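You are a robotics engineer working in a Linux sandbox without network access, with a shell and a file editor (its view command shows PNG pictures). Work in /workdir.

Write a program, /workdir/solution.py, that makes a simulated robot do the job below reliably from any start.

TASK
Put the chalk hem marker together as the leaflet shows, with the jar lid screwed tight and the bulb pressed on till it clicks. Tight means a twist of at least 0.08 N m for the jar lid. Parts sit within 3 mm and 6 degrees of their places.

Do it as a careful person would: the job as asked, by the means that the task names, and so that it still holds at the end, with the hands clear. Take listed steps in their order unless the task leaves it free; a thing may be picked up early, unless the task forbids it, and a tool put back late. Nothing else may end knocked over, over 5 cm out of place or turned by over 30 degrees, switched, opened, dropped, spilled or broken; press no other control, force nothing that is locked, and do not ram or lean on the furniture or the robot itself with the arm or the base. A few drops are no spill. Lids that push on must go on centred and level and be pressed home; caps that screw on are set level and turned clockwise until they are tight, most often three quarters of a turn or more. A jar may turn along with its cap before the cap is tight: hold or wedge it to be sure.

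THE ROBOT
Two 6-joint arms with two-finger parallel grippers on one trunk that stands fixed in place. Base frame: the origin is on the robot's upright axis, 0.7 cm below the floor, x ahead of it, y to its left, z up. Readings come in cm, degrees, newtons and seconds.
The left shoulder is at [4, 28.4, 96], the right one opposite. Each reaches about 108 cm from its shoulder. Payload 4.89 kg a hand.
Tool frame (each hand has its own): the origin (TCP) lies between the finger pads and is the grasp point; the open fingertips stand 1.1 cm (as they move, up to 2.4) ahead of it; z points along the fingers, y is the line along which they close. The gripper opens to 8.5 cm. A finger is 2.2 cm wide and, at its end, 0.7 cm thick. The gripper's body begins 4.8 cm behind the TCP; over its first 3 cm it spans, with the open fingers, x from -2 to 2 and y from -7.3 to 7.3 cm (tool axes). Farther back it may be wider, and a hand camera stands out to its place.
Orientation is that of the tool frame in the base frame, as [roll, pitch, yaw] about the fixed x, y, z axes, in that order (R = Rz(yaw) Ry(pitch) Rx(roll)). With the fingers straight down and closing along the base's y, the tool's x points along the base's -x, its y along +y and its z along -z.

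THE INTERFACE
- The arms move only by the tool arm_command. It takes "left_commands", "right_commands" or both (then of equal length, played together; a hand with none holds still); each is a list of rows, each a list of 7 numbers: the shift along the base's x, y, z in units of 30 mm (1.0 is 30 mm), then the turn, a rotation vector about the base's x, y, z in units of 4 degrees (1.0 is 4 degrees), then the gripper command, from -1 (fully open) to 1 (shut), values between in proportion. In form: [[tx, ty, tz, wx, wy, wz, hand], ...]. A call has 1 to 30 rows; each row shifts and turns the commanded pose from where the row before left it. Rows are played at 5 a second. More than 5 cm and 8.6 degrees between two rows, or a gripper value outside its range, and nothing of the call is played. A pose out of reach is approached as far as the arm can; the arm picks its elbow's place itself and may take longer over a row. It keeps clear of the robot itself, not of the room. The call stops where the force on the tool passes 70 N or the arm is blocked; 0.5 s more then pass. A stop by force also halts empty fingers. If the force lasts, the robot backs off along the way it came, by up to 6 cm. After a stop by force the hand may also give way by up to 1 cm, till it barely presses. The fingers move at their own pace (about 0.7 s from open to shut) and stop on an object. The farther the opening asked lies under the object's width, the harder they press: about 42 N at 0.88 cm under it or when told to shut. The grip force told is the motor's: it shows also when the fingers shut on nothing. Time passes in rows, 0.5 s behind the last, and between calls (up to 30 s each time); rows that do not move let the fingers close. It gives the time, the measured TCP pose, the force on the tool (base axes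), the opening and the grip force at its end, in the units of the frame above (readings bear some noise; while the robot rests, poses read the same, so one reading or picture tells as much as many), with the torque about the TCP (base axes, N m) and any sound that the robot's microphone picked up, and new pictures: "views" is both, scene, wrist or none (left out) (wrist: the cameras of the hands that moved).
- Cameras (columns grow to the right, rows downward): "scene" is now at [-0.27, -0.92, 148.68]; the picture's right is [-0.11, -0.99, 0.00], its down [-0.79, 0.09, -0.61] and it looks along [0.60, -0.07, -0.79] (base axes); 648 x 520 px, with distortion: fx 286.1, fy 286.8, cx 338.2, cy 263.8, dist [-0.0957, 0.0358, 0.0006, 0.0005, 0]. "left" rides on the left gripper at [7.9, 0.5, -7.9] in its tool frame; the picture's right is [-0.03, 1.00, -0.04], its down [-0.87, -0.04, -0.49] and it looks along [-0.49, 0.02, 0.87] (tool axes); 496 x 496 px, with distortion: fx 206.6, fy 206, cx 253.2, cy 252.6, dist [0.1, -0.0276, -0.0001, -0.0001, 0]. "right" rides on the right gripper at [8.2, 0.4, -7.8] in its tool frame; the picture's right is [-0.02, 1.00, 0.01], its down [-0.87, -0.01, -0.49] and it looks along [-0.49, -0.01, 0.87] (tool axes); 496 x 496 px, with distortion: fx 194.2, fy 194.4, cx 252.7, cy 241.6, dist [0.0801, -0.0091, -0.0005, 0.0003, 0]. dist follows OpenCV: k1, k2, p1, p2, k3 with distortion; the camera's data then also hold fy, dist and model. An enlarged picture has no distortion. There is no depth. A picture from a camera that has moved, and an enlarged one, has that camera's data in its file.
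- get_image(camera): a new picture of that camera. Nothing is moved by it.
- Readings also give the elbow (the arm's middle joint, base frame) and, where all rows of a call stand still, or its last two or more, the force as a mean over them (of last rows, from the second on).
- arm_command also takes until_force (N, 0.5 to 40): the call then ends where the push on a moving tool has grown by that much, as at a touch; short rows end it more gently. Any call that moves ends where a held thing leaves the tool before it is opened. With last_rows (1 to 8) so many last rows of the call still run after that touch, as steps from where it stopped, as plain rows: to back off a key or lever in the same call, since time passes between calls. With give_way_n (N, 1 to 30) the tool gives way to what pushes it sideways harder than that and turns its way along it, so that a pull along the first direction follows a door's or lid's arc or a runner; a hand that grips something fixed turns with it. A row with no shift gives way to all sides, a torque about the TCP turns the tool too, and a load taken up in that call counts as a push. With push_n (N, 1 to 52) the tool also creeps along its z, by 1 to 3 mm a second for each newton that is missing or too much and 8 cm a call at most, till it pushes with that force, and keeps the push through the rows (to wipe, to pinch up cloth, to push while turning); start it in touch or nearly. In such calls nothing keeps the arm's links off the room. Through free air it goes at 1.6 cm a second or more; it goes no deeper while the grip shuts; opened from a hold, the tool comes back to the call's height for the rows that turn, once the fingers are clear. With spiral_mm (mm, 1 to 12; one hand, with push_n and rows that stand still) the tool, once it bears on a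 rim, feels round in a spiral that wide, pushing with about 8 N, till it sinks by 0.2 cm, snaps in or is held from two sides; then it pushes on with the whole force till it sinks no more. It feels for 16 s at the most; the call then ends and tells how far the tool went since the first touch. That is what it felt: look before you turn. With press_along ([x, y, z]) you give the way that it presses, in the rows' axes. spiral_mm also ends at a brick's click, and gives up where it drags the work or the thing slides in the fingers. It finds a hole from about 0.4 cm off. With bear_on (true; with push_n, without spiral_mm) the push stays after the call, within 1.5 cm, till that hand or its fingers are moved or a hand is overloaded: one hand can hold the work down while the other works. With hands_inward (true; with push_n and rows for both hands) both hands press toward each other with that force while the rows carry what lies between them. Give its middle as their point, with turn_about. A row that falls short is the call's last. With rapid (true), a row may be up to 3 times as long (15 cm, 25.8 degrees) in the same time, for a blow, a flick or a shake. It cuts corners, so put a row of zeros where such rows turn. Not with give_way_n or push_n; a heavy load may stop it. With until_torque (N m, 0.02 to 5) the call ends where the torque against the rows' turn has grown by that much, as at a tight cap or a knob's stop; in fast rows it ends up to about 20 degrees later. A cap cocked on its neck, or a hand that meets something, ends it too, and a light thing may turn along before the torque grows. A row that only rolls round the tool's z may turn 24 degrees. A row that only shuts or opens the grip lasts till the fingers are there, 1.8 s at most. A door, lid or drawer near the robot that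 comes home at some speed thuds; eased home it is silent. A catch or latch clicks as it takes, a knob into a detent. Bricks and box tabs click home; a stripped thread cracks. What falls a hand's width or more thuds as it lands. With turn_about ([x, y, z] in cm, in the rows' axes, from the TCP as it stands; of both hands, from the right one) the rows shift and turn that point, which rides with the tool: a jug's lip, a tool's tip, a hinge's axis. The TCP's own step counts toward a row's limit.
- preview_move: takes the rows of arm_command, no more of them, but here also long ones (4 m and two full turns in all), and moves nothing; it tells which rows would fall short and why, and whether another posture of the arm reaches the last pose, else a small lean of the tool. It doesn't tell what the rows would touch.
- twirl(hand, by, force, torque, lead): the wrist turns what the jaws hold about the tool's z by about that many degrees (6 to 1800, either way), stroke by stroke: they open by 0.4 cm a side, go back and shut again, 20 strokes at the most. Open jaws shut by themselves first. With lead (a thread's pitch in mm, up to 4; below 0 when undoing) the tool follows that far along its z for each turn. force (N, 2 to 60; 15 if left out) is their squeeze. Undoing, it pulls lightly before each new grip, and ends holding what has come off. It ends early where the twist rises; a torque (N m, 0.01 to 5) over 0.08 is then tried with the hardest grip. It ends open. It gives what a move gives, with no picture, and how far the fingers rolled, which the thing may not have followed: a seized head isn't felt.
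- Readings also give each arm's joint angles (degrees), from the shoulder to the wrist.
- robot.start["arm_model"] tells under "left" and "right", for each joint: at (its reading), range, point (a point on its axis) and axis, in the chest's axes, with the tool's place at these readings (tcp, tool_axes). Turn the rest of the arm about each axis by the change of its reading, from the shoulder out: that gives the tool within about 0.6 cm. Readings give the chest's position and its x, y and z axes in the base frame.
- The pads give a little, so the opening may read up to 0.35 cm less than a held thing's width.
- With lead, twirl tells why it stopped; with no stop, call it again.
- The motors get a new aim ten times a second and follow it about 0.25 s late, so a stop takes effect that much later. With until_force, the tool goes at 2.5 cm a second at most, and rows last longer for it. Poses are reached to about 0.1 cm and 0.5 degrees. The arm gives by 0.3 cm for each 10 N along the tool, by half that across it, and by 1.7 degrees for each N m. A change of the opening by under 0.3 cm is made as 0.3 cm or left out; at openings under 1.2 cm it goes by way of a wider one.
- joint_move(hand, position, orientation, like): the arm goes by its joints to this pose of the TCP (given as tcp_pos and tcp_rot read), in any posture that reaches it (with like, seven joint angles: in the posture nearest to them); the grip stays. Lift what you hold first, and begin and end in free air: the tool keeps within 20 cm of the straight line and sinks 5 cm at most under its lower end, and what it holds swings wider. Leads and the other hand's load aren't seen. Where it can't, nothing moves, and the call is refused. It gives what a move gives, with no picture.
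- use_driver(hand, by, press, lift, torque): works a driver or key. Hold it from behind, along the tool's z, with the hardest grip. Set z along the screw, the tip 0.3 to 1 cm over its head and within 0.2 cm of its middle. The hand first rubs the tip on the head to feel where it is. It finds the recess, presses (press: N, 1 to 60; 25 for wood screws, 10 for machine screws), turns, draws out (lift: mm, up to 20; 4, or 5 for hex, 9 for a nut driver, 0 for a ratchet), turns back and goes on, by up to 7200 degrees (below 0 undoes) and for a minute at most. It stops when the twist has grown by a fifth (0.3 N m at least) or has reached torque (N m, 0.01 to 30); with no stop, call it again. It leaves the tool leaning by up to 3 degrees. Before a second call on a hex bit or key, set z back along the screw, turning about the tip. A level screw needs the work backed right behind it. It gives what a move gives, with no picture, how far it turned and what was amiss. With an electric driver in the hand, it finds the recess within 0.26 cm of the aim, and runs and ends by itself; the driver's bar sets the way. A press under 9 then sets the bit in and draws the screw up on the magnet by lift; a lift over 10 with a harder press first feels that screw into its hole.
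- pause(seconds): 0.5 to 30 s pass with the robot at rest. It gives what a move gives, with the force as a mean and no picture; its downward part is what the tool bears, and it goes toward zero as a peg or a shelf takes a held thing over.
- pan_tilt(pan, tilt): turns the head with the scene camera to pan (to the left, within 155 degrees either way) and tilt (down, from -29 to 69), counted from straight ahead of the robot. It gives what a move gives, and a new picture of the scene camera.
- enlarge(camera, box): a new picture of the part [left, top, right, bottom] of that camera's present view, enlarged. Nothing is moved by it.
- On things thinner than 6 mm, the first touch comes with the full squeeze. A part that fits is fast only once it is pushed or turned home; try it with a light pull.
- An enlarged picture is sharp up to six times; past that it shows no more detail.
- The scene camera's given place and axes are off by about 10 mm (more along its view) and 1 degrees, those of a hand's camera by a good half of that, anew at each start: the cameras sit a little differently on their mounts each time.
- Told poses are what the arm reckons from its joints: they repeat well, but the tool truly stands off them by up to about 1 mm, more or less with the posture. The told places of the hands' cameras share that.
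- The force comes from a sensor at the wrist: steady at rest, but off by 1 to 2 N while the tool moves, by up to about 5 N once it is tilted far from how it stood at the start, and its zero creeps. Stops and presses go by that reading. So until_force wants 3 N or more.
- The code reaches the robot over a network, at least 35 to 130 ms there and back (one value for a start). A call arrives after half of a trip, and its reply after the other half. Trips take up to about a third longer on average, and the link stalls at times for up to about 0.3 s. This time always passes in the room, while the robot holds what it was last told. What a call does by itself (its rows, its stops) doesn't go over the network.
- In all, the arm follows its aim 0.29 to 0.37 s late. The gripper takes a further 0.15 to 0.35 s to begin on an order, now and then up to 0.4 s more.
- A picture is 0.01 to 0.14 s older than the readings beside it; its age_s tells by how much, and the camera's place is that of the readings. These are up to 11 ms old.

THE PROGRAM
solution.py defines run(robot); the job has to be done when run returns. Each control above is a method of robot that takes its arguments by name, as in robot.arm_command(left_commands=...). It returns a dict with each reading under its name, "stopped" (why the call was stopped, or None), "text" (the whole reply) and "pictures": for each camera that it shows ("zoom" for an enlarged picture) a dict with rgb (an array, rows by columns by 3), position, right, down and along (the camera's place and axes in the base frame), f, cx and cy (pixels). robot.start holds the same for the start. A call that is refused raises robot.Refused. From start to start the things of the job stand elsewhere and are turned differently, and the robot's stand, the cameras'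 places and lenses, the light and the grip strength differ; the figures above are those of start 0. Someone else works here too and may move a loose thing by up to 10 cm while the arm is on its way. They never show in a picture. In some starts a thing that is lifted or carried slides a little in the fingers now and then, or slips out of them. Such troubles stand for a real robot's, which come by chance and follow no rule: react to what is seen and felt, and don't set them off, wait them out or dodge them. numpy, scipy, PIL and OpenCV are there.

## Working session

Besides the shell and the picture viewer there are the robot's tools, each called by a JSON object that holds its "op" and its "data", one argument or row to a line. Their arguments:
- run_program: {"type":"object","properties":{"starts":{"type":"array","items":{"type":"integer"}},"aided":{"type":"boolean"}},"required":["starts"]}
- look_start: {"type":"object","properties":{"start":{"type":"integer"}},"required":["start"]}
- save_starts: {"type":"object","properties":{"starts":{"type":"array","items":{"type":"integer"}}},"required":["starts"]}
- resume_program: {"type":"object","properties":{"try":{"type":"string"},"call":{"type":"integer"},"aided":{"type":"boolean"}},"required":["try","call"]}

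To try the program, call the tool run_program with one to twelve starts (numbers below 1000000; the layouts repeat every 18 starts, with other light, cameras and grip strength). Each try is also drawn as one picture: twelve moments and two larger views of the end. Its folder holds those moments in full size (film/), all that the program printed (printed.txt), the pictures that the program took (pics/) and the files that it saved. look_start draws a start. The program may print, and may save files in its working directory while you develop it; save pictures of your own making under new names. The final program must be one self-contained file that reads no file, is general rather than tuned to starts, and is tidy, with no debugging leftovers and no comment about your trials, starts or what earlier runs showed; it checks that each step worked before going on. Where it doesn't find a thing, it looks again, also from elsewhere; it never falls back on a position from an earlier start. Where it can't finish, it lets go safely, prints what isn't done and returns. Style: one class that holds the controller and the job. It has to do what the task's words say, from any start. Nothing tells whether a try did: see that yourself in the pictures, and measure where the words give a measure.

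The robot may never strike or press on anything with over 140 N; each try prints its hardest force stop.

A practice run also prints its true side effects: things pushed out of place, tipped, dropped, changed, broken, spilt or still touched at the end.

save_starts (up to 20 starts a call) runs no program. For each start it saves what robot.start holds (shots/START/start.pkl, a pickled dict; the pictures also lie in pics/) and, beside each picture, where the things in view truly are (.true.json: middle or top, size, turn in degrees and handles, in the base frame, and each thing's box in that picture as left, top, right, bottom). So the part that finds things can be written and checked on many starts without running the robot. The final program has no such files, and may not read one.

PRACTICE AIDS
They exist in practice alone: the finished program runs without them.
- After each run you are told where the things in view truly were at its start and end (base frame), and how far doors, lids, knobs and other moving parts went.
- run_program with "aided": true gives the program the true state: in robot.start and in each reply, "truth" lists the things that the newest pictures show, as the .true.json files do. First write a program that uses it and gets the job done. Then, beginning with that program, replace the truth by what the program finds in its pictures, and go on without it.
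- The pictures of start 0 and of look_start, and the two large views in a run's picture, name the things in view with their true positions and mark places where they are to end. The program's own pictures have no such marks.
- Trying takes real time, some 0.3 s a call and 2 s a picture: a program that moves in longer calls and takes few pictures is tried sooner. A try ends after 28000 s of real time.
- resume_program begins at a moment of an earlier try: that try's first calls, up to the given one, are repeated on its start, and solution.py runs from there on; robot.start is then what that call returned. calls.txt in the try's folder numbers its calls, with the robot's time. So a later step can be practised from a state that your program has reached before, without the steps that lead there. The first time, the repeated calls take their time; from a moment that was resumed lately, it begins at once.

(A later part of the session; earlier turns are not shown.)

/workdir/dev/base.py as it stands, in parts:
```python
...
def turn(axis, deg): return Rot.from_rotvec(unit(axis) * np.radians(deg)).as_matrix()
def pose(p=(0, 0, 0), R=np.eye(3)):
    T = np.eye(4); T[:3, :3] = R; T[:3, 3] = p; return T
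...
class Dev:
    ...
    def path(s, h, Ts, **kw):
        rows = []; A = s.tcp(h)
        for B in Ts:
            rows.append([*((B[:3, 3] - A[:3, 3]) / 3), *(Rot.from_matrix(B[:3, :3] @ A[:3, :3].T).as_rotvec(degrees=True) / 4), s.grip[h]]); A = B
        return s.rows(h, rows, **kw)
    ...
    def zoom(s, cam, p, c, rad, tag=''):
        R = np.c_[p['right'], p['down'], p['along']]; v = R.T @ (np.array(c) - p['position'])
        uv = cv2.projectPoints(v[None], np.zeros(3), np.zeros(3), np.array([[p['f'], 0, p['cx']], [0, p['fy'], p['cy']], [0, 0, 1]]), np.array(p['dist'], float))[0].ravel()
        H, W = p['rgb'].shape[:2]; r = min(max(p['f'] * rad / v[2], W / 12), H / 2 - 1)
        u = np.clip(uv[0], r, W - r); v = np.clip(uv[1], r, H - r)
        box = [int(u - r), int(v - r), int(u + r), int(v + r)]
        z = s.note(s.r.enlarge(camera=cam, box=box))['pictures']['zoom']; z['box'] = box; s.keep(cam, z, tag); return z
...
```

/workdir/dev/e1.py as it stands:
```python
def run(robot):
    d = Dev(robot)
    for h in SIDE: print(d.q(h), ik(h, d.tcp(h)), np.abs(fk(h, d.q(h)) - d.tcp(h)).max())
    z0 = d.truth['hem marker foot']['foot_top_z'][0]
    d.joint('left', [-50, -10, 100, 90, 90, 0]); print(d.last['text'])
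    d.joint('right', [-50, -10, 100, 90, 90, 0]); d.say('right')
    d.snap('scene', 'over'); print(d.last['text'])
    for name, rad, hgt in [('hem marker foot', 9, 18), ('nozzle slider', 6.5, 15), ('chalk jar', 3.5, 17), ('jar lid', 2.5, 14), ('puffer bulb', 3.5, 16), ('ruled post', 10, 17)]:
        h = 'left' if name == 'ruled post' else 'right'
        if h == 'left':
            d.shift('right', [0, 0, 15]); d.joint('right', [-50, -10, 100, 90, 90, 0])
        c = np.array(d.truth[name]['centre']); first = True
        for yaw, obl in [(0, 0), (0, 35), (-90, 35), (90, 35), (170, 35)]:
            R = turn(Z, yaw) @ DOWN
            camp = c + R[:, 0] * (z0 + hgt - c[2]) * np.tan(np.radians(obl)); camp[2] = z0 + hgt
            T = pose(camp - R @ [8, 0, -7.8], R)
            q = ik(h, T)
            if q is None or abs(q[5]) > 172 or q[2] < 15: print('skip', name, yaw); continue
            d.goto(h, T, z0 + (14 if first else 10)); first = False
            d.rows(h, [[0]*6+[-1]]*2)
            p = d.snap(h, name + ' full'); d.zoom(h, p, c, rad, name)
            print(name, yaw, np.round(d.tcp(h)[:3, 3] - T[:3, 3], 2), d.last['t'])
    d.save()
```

```bash
cd /workdir && cat > dev/show.py <<'EOF'
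import sys,pickle,numpy as np,cv2
def mosaic(ims,cols,out='/tmp/a.png',size=None):
    if size: ims=[cv2.resize(i,(size,int(size*i.shape[0]/i.shape[1])),interpolation=cv2.INTER_AREA) for i in ims]
    w=max(i.shape[1] for i in ims);h=max(i.shape[0] for i in ims);rows=(len(ims)+cols-1)//cols
    W=np.zeros((h*rows,w*cols,3),np.uint8)
    for k,i in enumerate(ims):
        if i.ndim==2: i=np.dstack([i]*3)
        W[(k//cols)*h:(k//cols)*h+i.shape[0],(k%cols)*w:(k%cols)*w+i.shape[1]]=i
    cv2.imwrite(out,W[...,::-1])
if __name__=='__main__':
    L=pickle.load(open(sys.argv[1]+'/log.pkl','rb'))
    if len(sys.argv)==2:
        print([(i,p['tag']) for i,p in enumerate(L)])
    else: mosaic([L[int(i)]['rgb'] for i in sys.argv[4:]],int(sys.argv[3]),sys.argv[2])
EOF
python3 dev/show.py runs/004_start1 /tmp/a.png 4 2 4 6 3 12 14 16 18 ; python3 dev/show.py runs/004_start1 /tmp/b.png 4 22 24 32 34 42 44 52 56;  python3 dev/show.py runs/004_start1 /tmp/c.png 1 0
```

```text
(no output)
```

View /tmp/a.png

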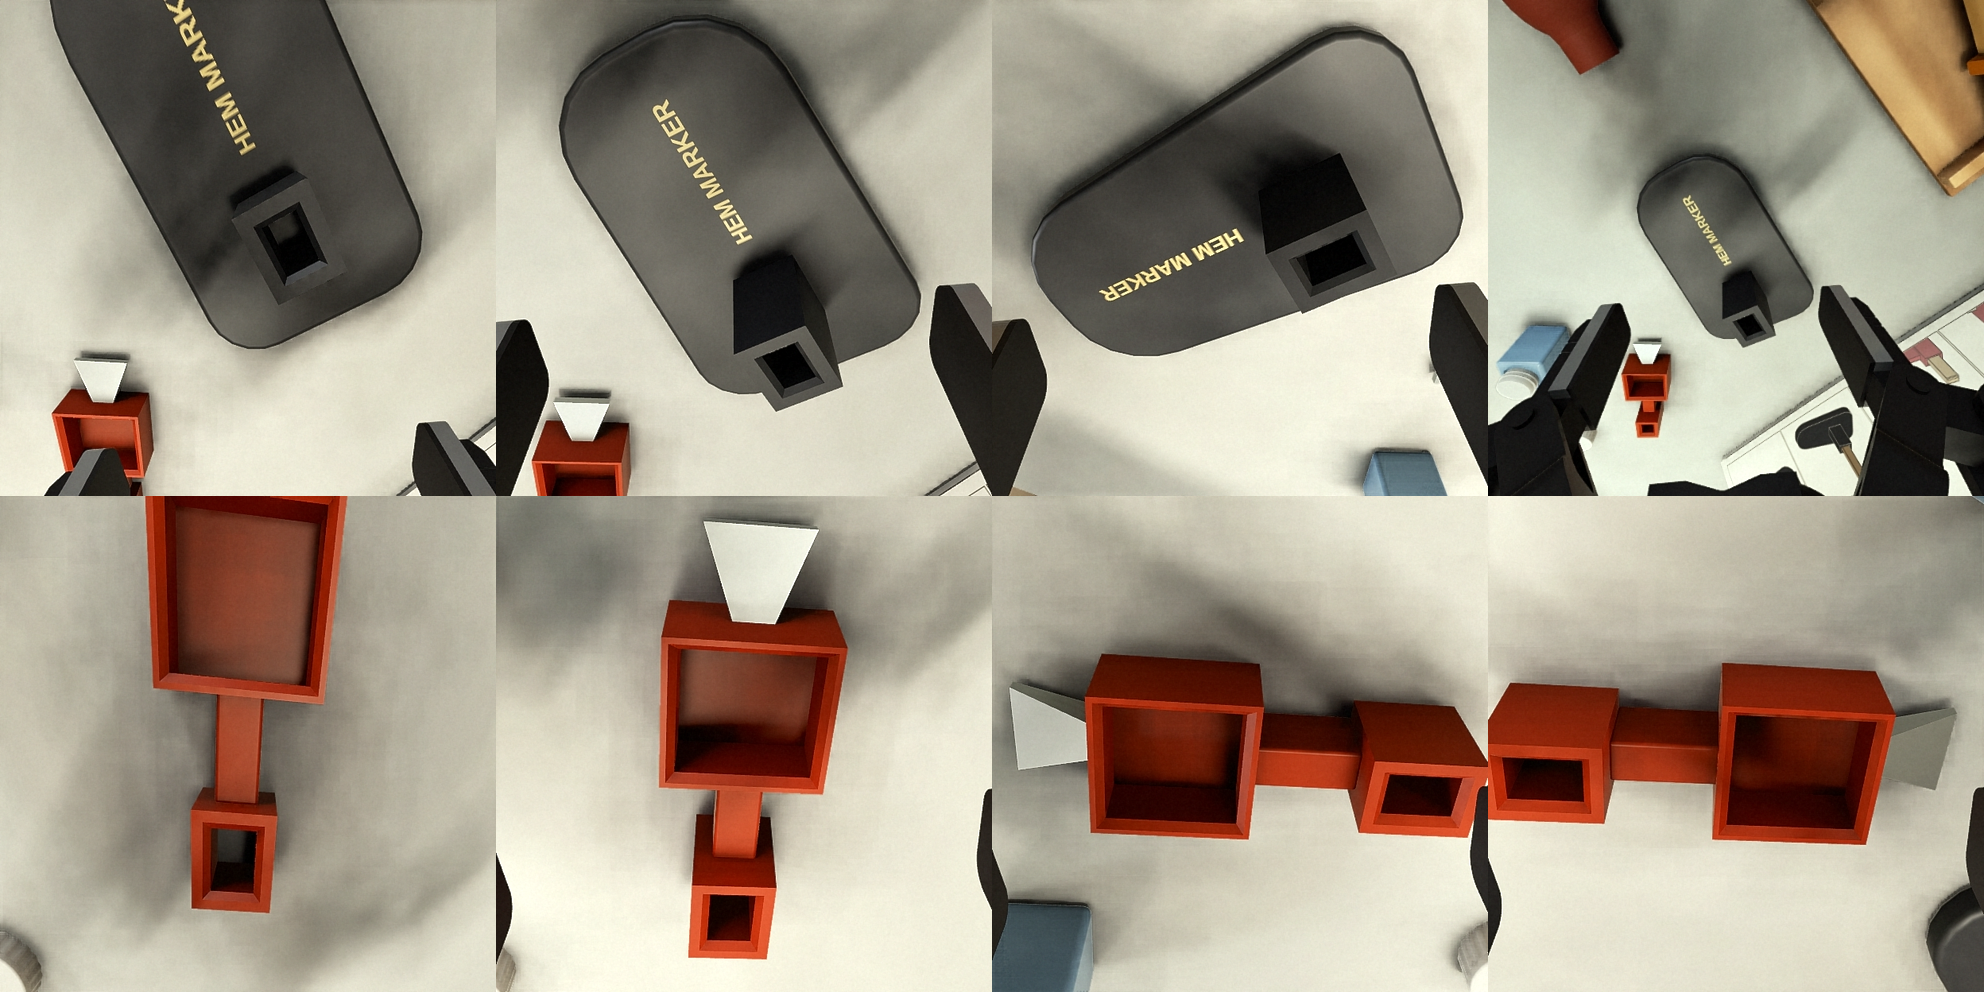

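View /tmp/b.png

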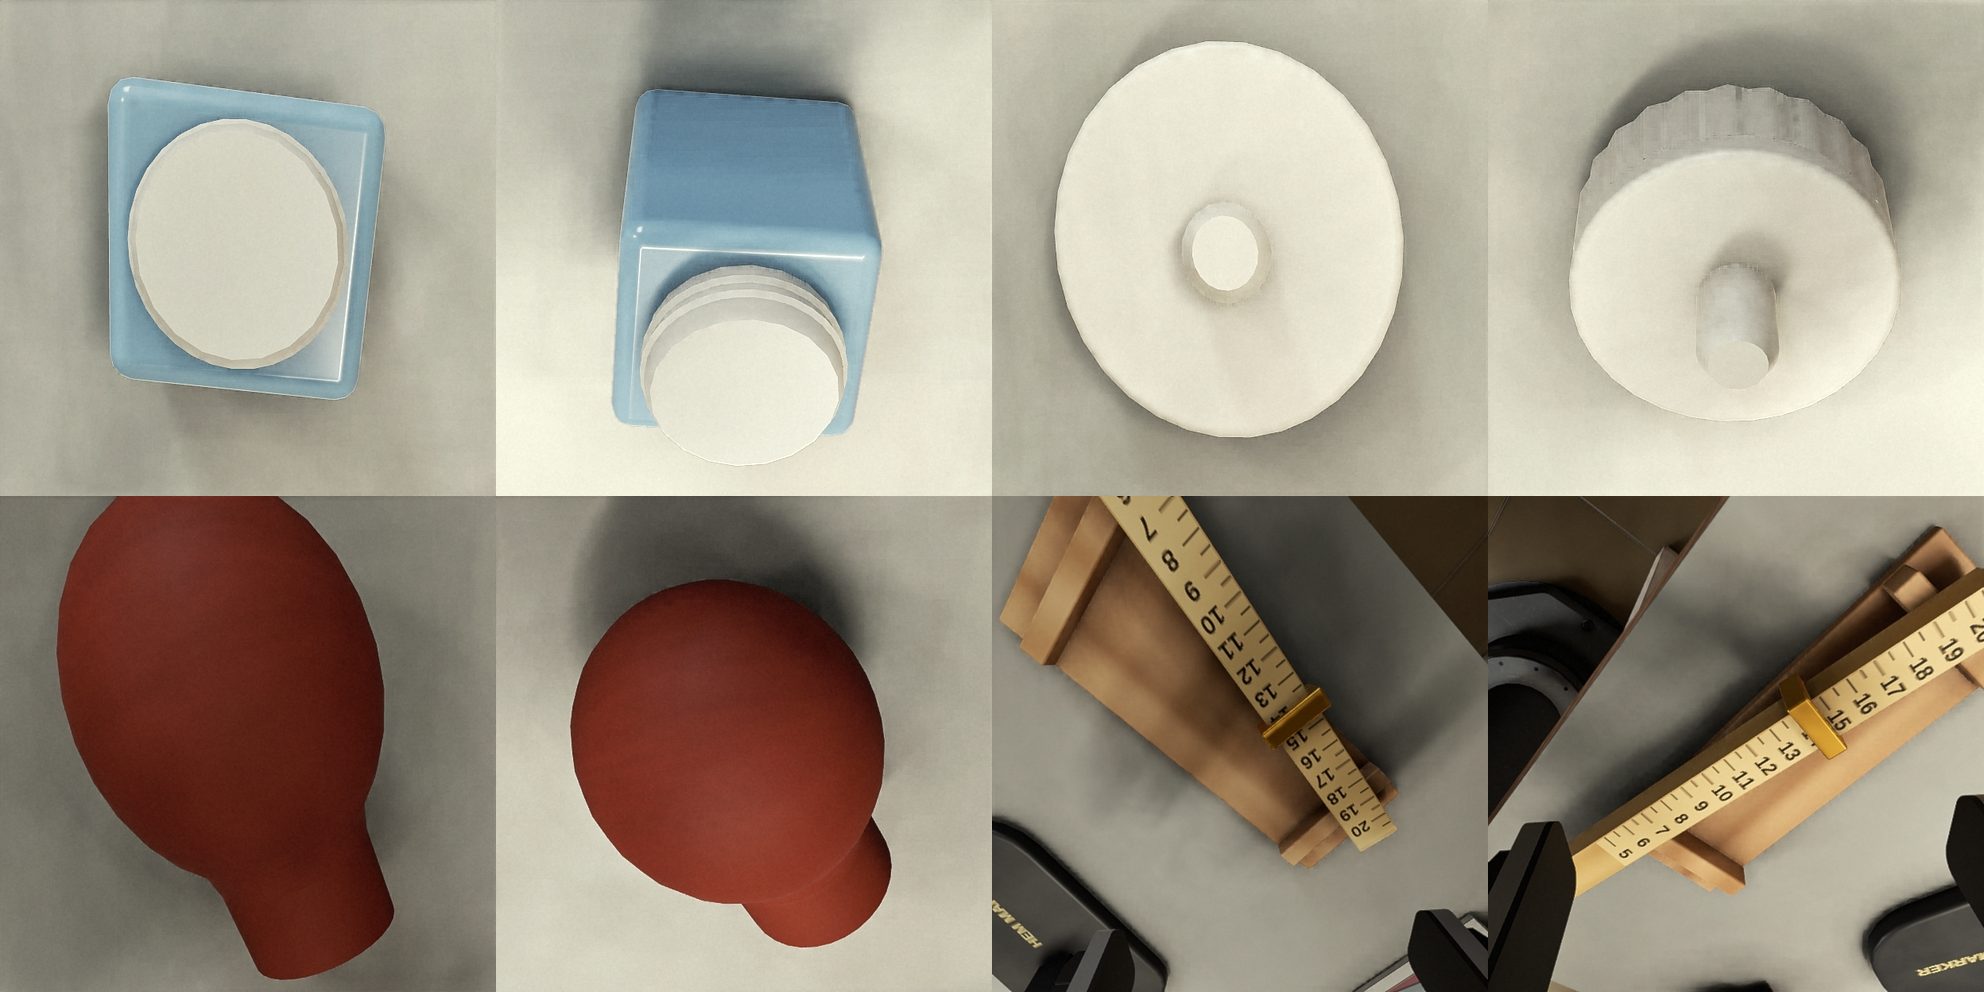

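View /tmp/c.png

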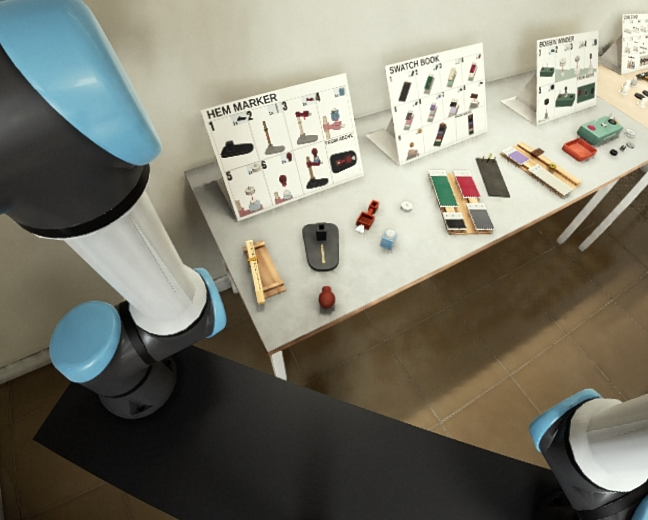

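```bash
cd /workdir && cat > dev/rect.py <<'EOF'
import sys; sys.path.insert(0,'/workdir/dev')
from base import *; from show import mosaic
def proj(p,P):
    v=(P-p['position'])@np.c_[p['right'],p['down'],p['along']]
    return v[...,:2]/v[...,2:]*p['f']+[p['cx'],p['cy']]
def rect(p,o,ex,ey,w,h,res=60,gam=1):
    u,v=np.meshgrid((np.arange(int(w*res))-w*res/2)/res,-(np.arange(int(h*res))-h*res/2)/res)
    uv=proj(p,o+u[...,None]*ex+v[...,None]*ey).astype(np.float32)
    im=cv2.remap(p['rgb'],uv[...,0],uv[...,1],cv2.INTER_LINEAR)
    im=((im/255.)**gam*255).astype(np.uint8)
    for i in range(-int(w/2),int(w/2)+1):
        for j in range(-int(h/2),int(h/2)+1):
            cv2.circle(im,(int(w*res/2+i*res),int(h*res/2-j*res)),3 if i==0 and j==0 else 1,(0,255,0),-1)
        cv2.putText(im,str(i),(int(w*res/2+i*res)-6,12),0,.4,(0,0,255),1)
    return im
if __name__=='__main__':
    L=pickle.load(open('runs/004_start1/log.pkl','rb')); tr=L[-1]['truth']; s=1.017
    def fr(n,dz):
        t=tr[n];R=turn(Z,t['yaw'])*s;return np.array([*t['centre'][:2],73.83+dz*s]),R[:,0],R[:,1]
    print([(p['f'],p['cx'],p['cy'],p.get('box')) for p in L[1:5]])
    mosaic([rect(L[4],*fr('hem marker foot',1.0),18,12,50,.6),rect(L[2],*fr('hem marker foot',5.0),18,12,50,.6),rect(L[16],*fr('nozzle slider',2.2),12,8,75),rect(L[14],*fr('nozzle slider',2.7),12,8,75)],2)
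EOF
python3 dev/rect.py
```

```text
[(250.1, 242.4, 240.6, None), (382.4, 279.5, 354.3, [53, 0, 387, 334]), (250.1, 242.4, 240.6, None), (516.6, 254.2, 193.1, [117, 147, 361, 390])]
```

View /tmp/a.png

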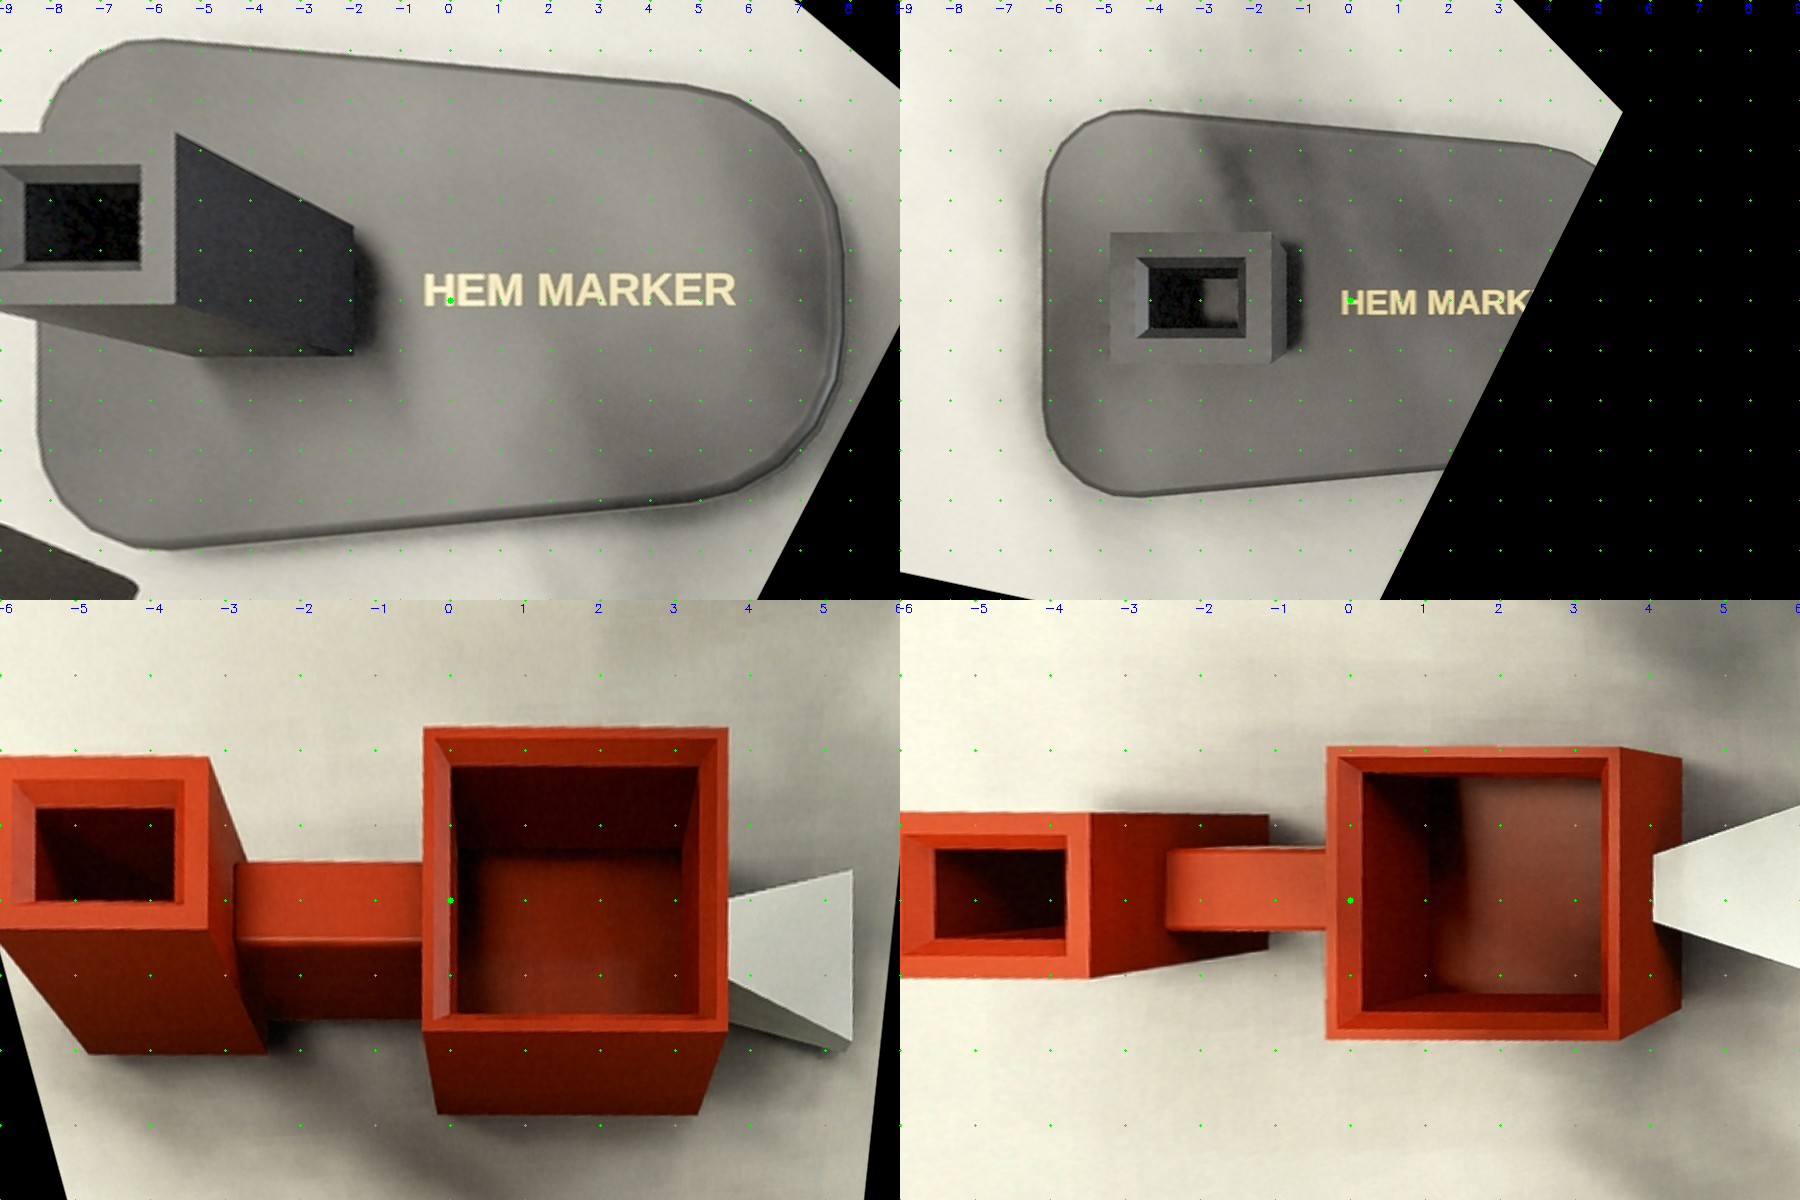

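```bash
cd /workdir && cat > dev/vis0.py <<'EOF'
import sys; sys.path.insert(0,'/workdir/dev')
from base import *; from show import mosaic
from types import SimpleNamespace as Record
from scipy.spatial import ConvexHull
def carry(T, P): return P @ T[:3, :3].T + T[:3, 3]
def rect(x, y, z, cx=0., cy=0.): return [(cx + i * x / 2, cy + j * y / 2, z) for i in (-1, 1) for j in (-1, 1)]
def ring(r, z, cx=0., cy=0., n=32):
    a = np.arange(n) * 2 * np.pi / n
    return [(cx + r * np.cos(t), cy + r * np.sin(t), z) for t in a]
def solid(points, paint, hollow=False):
    V = np.array(points, float); H = ConvexHull(V); N = H.equations[:, :3]; E = []; A = []
    for f, (tri, nb) in enumerate(zip(H.simplices, H.neighbors)):
        for k, g in enumerate(nb):
            if g > f and N[f] @ N[g] < .99999: E.append(np.delete(tri, k)); A.append((N[f], N[g]))
    A = np.array(A)
    return Record(V=V, planes=np.unique(H.equations.round(6), axis=0), E=np.array(E), sides=A, crease=(A[:, 0] * A[:, 1]).sum(1) < .6, paint=paint, hollow=hollow)
def chord(model, P, eye):
    tot = np.zeros(len(P)); D = eye - P
    for s in model:
        a = P @ s.planes[:, :3].T + s.planes[:, 3] + (-.004 if s.hollow else .004); b = D @ s.planes[:, :3].T
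        t = -a / np.where(np.abs(b) < 1e-9, 1e-9, b)
        L = np.clip(np.where(b >= 0, t, 1).min(1).clip(max=1) - np.where(b < 0, t, 0).max(1).clip(min=0), 0, None)
        tot += -L if s.hollow else L
    return tot * np.linalg.norm(D, axis=1)
def edges(model, eye, spacing):
    out = []; off = 0
    for k, s in enumerate(model):
        a, b = s.V[s.E[:, 0]], s.V[s.E[:, 1]]
        front = np.einsum('ekj,ej->ek', s.sides, eye - a) > 0
        use = s.crease & (np.abs(a - b)[:, 2] < 1e-6) if s.hollow else (front[:, 0] != front[:, 1]) | (s.crease & front.all(1))
        idx = np.flatnonzero(use); L = np.linalg.norm(b - a, axis=1)[idx]; cum = np.r_[0, np.cumsum(L)]
        at = np.arange(spacing / 2, cum[-1], spacing); e = np.searchsorted(cum, at) - 1
        out.append(np.c_[s.E[idx[e]] + off, (at - cum[e]) / L[e], np.full(len(e), k)]); off += len(s.V)
    o = np.vstack(out); V = np.vstack([s.V for s in model]); i, j, t = o[:, 0].astype(int), o[:, 1].astype(int), o[:, 2:3]
    P = V[i] * (1 - t) + V[j] * t; ok = chord(model, P, eye) < .01
    return i[ok], j[ok], t[ok]
def project(v, P):
    Q = (P - v.c) @ v.R; return Q[..., :2] / Q[..., 2:] * v.f + v.pp
def find_edges(img, uv, n, reach):
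    k = np.arange(-reach - 2, reach + 3); tn = n[:, ::-1] * [1, -1]; prof = 0
    for o in (-2, 0, 2):
        g = (uv[:, None] + n[:, None] * k[:, None] + o * tn[:, None]).astype(np.float32)
        prof = prof + cv2.remap(img, g[..., 0], g[..., 1], cv2.INTER_LINEAR, borderMode=cv2.BORDER_REPLICATE) / 3
    G = np.linalg.norm(prof[:, 2:] - prof[:, :-2], axis=2)
    m = G[:, 1:-1]; peak = (m >= G[:, :-2]) & (m > G[:, 2:]) & (m > .03)
    sc = peak * np.sqrt(m) * np.exp(-(k[2:-2] / reach) ** 2 * 1.5); b = sc.argmax(1); r = np.arange(len(uv))
    l, c, h = G[r, b], G[r, b + 1], G[r, b + 2]
    return k[2:-2][b] + np.clip(.5 * (l - h) / (l - 2 * c + h - 1e-9), -.5, .5), sc[r, b] > 0
def mkview(p):
    return Record(rgb=p['rgb'], img=cv2.GaussianBlur(np.log(p['rgb'].astype(np.float32) + 60), (0, 0), .8), cam=p['cam'], R0=np.c_[p['right'], p['down'], p['along']], c0=np.array(p['position']), f=p['f'], pp=np.array([p['cx'], p['cy']]) - .5, tag=p['tag'], p=p)
EOF
cat > dev/dims.py <<'EOF'
from vis0 import *
D=dict(fh=1.0,fx0=-2.35,fy0=2.85,fr0=2.2,fx1=8.05,fy1=.85,fr1=3.3,sx=3.2,sy=2.6,sh=5.0,rx=2.2,ry=1.6,hx=1.85,hy=1.25,ch=.3,
 vx=2.8,vy=2.2,vh=2.7,cx=6.0,cw=4.0,cuph=2.4,crim=3.65,cin=3.25,cch=.3,cfl=.3,bw=1.2,b0=.5,b1=1.7,n0=1.0,n1=2.4,nx=10.0,nz0=.8,nz1=1.8,nz2=1.15,nz3=1.45,
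 jw=3.2,jh=3.7,jr=.2,nr=1.35,nt=1.2,nh=4.8,nh0=4.5,
 lr=1.65,lh=1.3,tr=.4,tt=.28,th=2.4,th0=2.2,
 br=2.0,ba=2.3,bc=3.5,kr=.95,kr1=1.1,kh=1.5,
 px=1.8,py=1.2,pl=19.2,pc=.3,pi=.12,ox=2.5,oy=1.9,o0=12.9,o1=13.5)
def pts(name,D):
    d=Record(**D)
    if name=='hem marker foot':
        pl=[p for z,i in ((0,0),(d.fh-.2,0),(d.fh-.06,.06),(d.fh,.2)) for s in (-1,1) for p in ring(d.fr0-i,z,d.fx0,s*d.fy0)+ring(d.fr1-i,z,d.fx1,s*d.fy1)]
        return [(pl,0),(rect(d.sx,d.sy,d.fh)+rect(d.sx,d.sy,d.sh),0),(rect(d.rx,d.ry,d.sh)+rect(d.hx,d.hy,d.sh-d.ch),1),(rect(d.hx,d.hy,d.sh-d.ch)+rect(d.hx,d.hy,d.fh),1)]
    if name=='nozzle slider':
        return [(rect(d.vx,d.vy,0)+rect(d.vx,d.vy,d.vh),0),(rect(d.rx,d.ry,d.vh)+rect(d.hx,d.hy,d.vh-d.ch),1),
          (rect(d.cw,d.cw,0,d.cx)+rect(d.cw,d.cw,d.cuph,d.cx),0),(rect(d.crim,d.crim,d.cuph,d.cx)+rect(d.cin,d.cin,d.cuph-d.cch,d.cx),1),(rect(d.cin,d.cin,d.cfl,d.cx)+rect(d.cin,d.cin,d.cuph-d.cch,d.cx),1),
          ([(x,y*d.bw/2,z) for x in (d.vx/2,d.cx-d.cw/2) for y in (-1,1) for z in (d.b0,d.b1)],0),
          ([(d.cx+d.cw/2,y*d.n0/2,z) for y in (-1,1) for z in (d.nz0,d.nz1)]+[(d.nx,y*d.n1/2,z) for y in (-1,1) for z in (d.nz2,d.nz3)],0)]
    if name=='chalk jar':
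        a=d.jw/2-d.jr
        return [([p for z,r in ((0,.01),(.08,.4),(.3,.7),(.62,.92),(1,1)) for zz in (z*d.jr,d.jh-z*d.jr) for i in (-1,1) for j in (-1,1) for p in ring(r*d.jr,zz,i*a,j*a,16)],0),(ring(d.nr,d.jh)+ring(d.nr,d.nh0)+ring(d.nt,d.nh),0)]
    if name=='jar lid':
        return [(ring(d.lr,0)+ring(d.lr,d.lh-.08)+ring(d.lr-.04,d.lh),0),(ring(d.tr,d.lh)+ring(d.tr,d.th0)+ring(d.tt,d.th),0)]
    if name=='puffer bulb':
        return [([p for t in np.linspace(.05,np.pi-.05,20) for p in ring(d.br*np.sin(t),d.bc+d.ba*np.cos(t))],0),(ring(d.kr,0)+ring(d.kr1,1.8),0)]
    if name=='ruled post':
        return [(rect(d.px-2*d.pi,d.py-2*d.pi,0)+rect(d.px,d.py,d.pc)+rect(d.px,d.py,d.pl-d.pc)+rect(d.px-2*d.pi,d.py-2*d.pi,d.pl),0),(rect(d.ox,d.oy,d.o0)+rect(d.ox,d.oy,d.o1),0)]
def model(name,D): return [solid(p,None,bool(h)) for p,h in pts(name,D)]
def verts(name,D): return np.vstack([p for p,h in pts(name,D)])
def truth_pose(t,V,s,sign=1):
    R=turn(Z,t['yaw'])@turn(X,-sign*t['tilt']); mid=(V.min(0)+V.max(0))/2*s
    return pose(t['centre']-R@mid,R)
def setcam(v,x): v.R=v.R0@Rot.from_rotvec(x[3:]).as_matrix(); v.c=v.c0+v.R0@x[:3]
def solve(views,poses,D,s,sched,cams,free=True,flat=()):
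    names=list(poses); keys=list(D); D0=dict(D); cn=list(cams); P0={n:poses[n].copy() for n in names}
    for reach,fr in sched:
        n=6*len(names)+6*len(cn)+len(keys); Js=[];rs=[]; M={k:model(k,D) for k in names}; V={k:verts(k,D) for k in names}
        dV={k:np.stack([(verts(k,{**D,a:D[a]+1e-3})-V[k])/1e-3 for a in keys],-1) for k in names}
        for v in views:
            setcam(v,cams[v.cam]); T=poses[v.tag]; eye=carry(np.linalg.inv(T),v.c)/s
            i,j,t=edges(M[v.tag],eye,.12); W=V[v.tag]; P=carry(T,s*(W[i]*(1-t)+W[j]*t)); uv=project(v,P)
            d=project(v,P+.001*(W[j]-W[i])@T[:3,:3].T)-uv; d/=np.linalg.norm(d,axis=1)[:,None]; nn=d[:,::-1]*[1,-1]
            Q=(P-v.c)@v.R; ppc=v.f/Q[:,2].mean()
            off,ok=find_edges(v.img,uv,nn,max(3,int(reach*ppc))); ok&=(uv>3).all(1)&(uv<492).all(1); v.uv=uv; v.off=off/ppc; v.ok=ok
            g=np.c_[nn,-(nn*Q[:,:2]).sum(1)/Q[:,2]]@v.R.T; r=off*Q[:,2]/v.f
            J=np.zeros((len(P),n)); a=6*names.index(v.tag); J[:,a:a+3]=g; J[:,a+3:a+6]=np.cross(P-T[:3,3],g)
            a=6*len(names)+6*cn.index(v.cam); J[:,a:a+3]=-g@v.R0; J[:,a+3:a+6]=-np.cross(P-v.c,g)@v.R0
            if fr: J[:,-len(keys):]=s*np.einsum('pj,pjk->pk',g@T[:3,:3],dV[v.tag][i]*(1-t[...,None])+dV[v.tag][j]*t[...,None])
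            w=ok/(1+(r/(reach/3))**2)/.05; Js.append(J*w[:,None]); rs.append(r*w)
        J=np.vstack(Js); r=np.concatenate(rs)
        pr=np.r_[np.concatenate([[1,1,100 if k in flat else 1,*([1000,1000,10] if k in flat else [10,10,10])] for k in names]),np.tile([2,2,2,100,100,100],len(cn)),np.full(len(keys),5)]
        x0=np.r_[np.concatenate([np.r_[poses[k][:3,3]-P0[k][:3,3],Rot.from_matrix(poses[k][:3,:3]@P0[k][:3,:3].T).as_rotvec()] for k in names]),np.concatenate([cams[c] for c in cn]),[D[k]-D0[k] for k in keys]]
        A=J.T@J+np.diag(pr**2.); dx=np.linalg.solve(A,J.T@r-pr**2*x0)
        for a,k in enumerate(names): poses[k]=pose(poses[k][:3,3]+dx[6*a:6*a+3],Rot.from_rotvec(dx[6*a+3:6*a+6]).as_matrix()@poses[k][:3,:3])
        for a,k in enumerate(cn): cams[k]=cams[k]+dx[6*(len(names)+a):][:6]
        for a,k in enumerate(keys): D[k]+=dx[-len(keys):][a]
    return dict(zip(keys,np.sqrt(np.diag(np.linalg.inv(A)))[-len(keys):]))
def draw(v):
    im=v.rgb.copy()
    for p,o,k in zip(v.uv,v.off,v.ok): cv2.circle(im,tuple(int(x*16) for x in p),16,(0,255,0) if k and abs(o)<.02 else (255,0,255),-1,cv2.LINE_AA,4)
    return im
if __name__=='__main__':
    L=pickle.load(open('runs/004_start1/log.pkl','rb')); tr=L[-1]['truth']; s=1.017
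    views=[mkview(p) for p in L if 'box' in p]
    poses={n:truth_pose(tr[n],verts(n,D),s) for n in set(v.tag for v in views)}
    R=turn(Z,19)@turn(Y,-76); poses['puffer bulb']=pose(tr['puffer bulb']['centre']-R[:,2]*2.9*s,R)
    flat=['hem marker foot','nozzle slider','chalk jar','jar lid']
    for k in flat: poses[k][2,3]=73.83
    cams={'left':np.zeros(6),'right':np.zeros(6)}
    sd=solve(views,poses,D,s,[(.6,0)]*4+[(.3,0)]*3+[(.3,1)]*4+[(.15,1)]*5+[(.07,1)]*6,cams,flat=flat)
    print({k:(round(float(D[k]),3),round(float(sd[k]),2)) for k in D}); print({k:(c[:3].round(2),np.degrees(c[3:]).round(2)) for k,c in cams.items()})
    for k,T in poses.items():
        V=verts(k,D); print(k,carry(T,(V.min(0)+V.max(0))/2*s).round(2),tr[k]['centre'],(np.ptp(V,axis=0)*s).round(2),tr[k]['size'],np.degrees(np.arccos(T[2,2])).round(1))
    print([round(float((v.ok&(abs(v.off)<.02)).mean()),2) for v in views])
    mosaic([draw(views[i]) for i in (2,7,11,16,22,27)],3)
    pickle.dump((D,poses,cams),open('dev/dims.pkl','wb'))
EOF
time PYTHONPATH=dev python3 dev/dims.py
```

```text
Traceback (most recent call last):
  File "/workdir/dev/dims.py", line 1, in <module>
    from vis0 import *
  File "/workdir/dev/vis0.py", line 2, in <module>
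    from base import *; from show import mosaic
    ^^^^^^^^^^^^^^^^^^
  File "/workdir/dev/base.py", line 2, in <module>
    import numpy as np, cv2
ModuleNotFoundError: No module named 'cv2'

real	0m0.126s
user	0m0.171s
sys	0m0.018s
```

View /tmp/a.png

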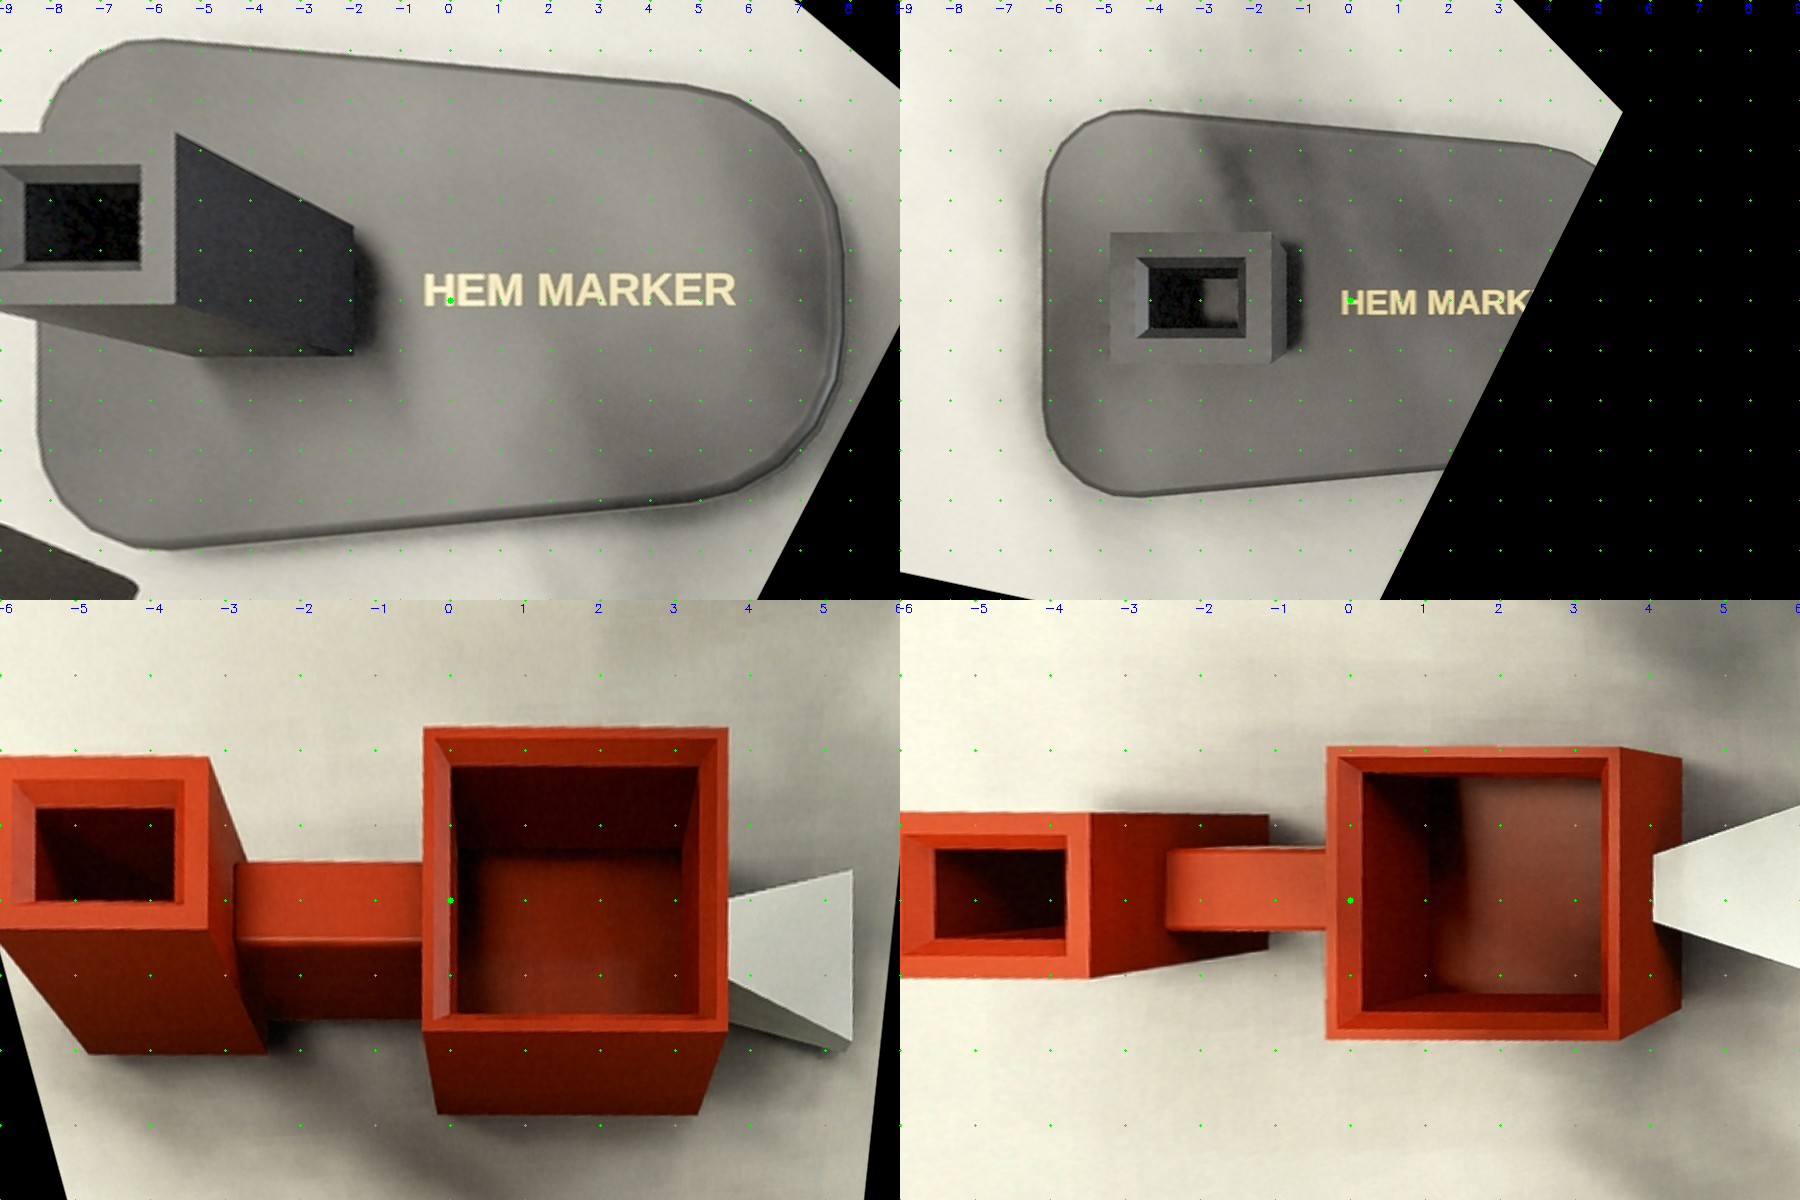

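```bash
cd /workdir && time python3 dev/dims.py
```

```text
{'fh': (1.183, 0.02), 'fx0': (-2.405, 0.01), 'fy0': (2.654, 0.02), 'fr0': (2.344, 0.02), 'fx1': (7.614, 0.02), 'fy1': (0.762, 0.02), 'fr1': (3.318, 0.03), 'sx': (3.09, 0.01), 'sy': (2.536, 0.01), 'sh': (5.007, 0.01), 'rx': (2.14, 0.01), 'ry': (1.561, 0.01), 'hx': (1.748, 0.01), 'hy': (1.181, 0.01), 'ch': (0.195, 0.01), 'vx': (2.722, 0.01), 'vy': (2.143, 0.01), 'vh': (2.685, 0.01), 'cx': (5.937, 0.0), 'cw': (3.964, 0.0), 'cuph': (2.107, 0.01), 'crim': (3.674, 0.01), 'cin': (3.289, 0.0), 'cch': (0.194, 0.01), 'cfl': (0.475, 0.02), 'bw': (1.135, 0.01), 'b0': (0.059, 0.02), 'b1': (1.692, 0.01), 'n0': (0.848, 0.04), 'n1': (2.496, 0.03), 'nx': (10.039, 0.01), 'nz0': (0.949, 0.04), 'nz1': (1.581, 0.04), 'nz2': (0.672, 0.03), 'nz3': (0.676, 0.02), 'jw': (3.207, 0.01), 'jh': (3.895, 0.02), 'jr': (0.313, 0.02), 'nr': (1.231, 0.0), 'nt': (1.253, 0.01), 'nh': (4.474, 0.06), 'nh0': (4.55, 0.02), 'lr': (1.647, 0.0), 'lh': (1.296, 0.01), 'tr': (0.381, 0.01), 'tt': (0.278, 0.01), 'th': (2.382, 0.02), 'th0': (2.178, 0.04), 'br': (2.008, 0.0), 'ba': (2.3, 0.01), 'bc': (3.445, 0.01), 'kr': (1.151, 0.01), 'kr1': (1.15, 0.01), 'kh': (1.5, 0.2), 'px': (1.881, 0.01), 'py': (1.046, 0.01), 'pl': (19.043, 0.04), 'pc': (0.283, 0.06), 'pi': (0.158, 0.03), 'ox': (2.547, 0.02), 'oy': (1.589, 0.03), 'o0': (12.784, 0.03), 'o1': (13.377, 0.03)}
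{'left': (array([-0.  ,  0.2 ,  0.12]), array([ 0.11,  0.43, -0.53])), 'right': (array([ 0.05, -0.33,  0.4 ]), array([-0.31,  0.05,  0.16]))}
nozzle slider [69.23 10.49 75.19] [69.2, 10.5, 75.2] [11.59  4.03  2.73] [11.6, 4.0, 2.7] 0.0
ruled post [40.5  32.85 76.19] [40.5, 32.8, 76.0] [ 2.59  1.62 19.37] [2.5, 2.0, 19.5] 89.9
hem marker foot [54.8  19.67 76.38] [54.8, 19.6, 76.4] [15.95 10.17  5.09] [16.1, 10.3, 5.1] 0.0
jar lid [77.75  0.42 75.05] [77.7, 0.4, 75.0] [3.35 3.35 2.42] [3.3, 3.3, 2.4] 0.0
puffer bulb [39.32 13.24 75.69] [39.3, 13.2, 75.7] [4.07 4.07 5.84] [4.1, 4.1, 5.8] 75.8
chalk jar [62.13  2.9  76.14] [62.1, 2.9, 76.3] [3.26 3.26 4.63] [3.3, 3.3, 4.9] 0.0
[0.71, 0.84, 0.62, 0.69, 0.74, 0.7, 0.9, 0.84, 0.76, 0.86, 0.41, 0.8, 0.71, 0.82, 0.79, 0.63, 0.66, 0.73, 0.68, 0.69, 0.8, 0.97, 0.96, 0.95, 0.95, 0.57, 0.39, 0.42, 0.29, 0.35]
real	0m8.942s
user	0m11.237s
sys	0m0.200s
```

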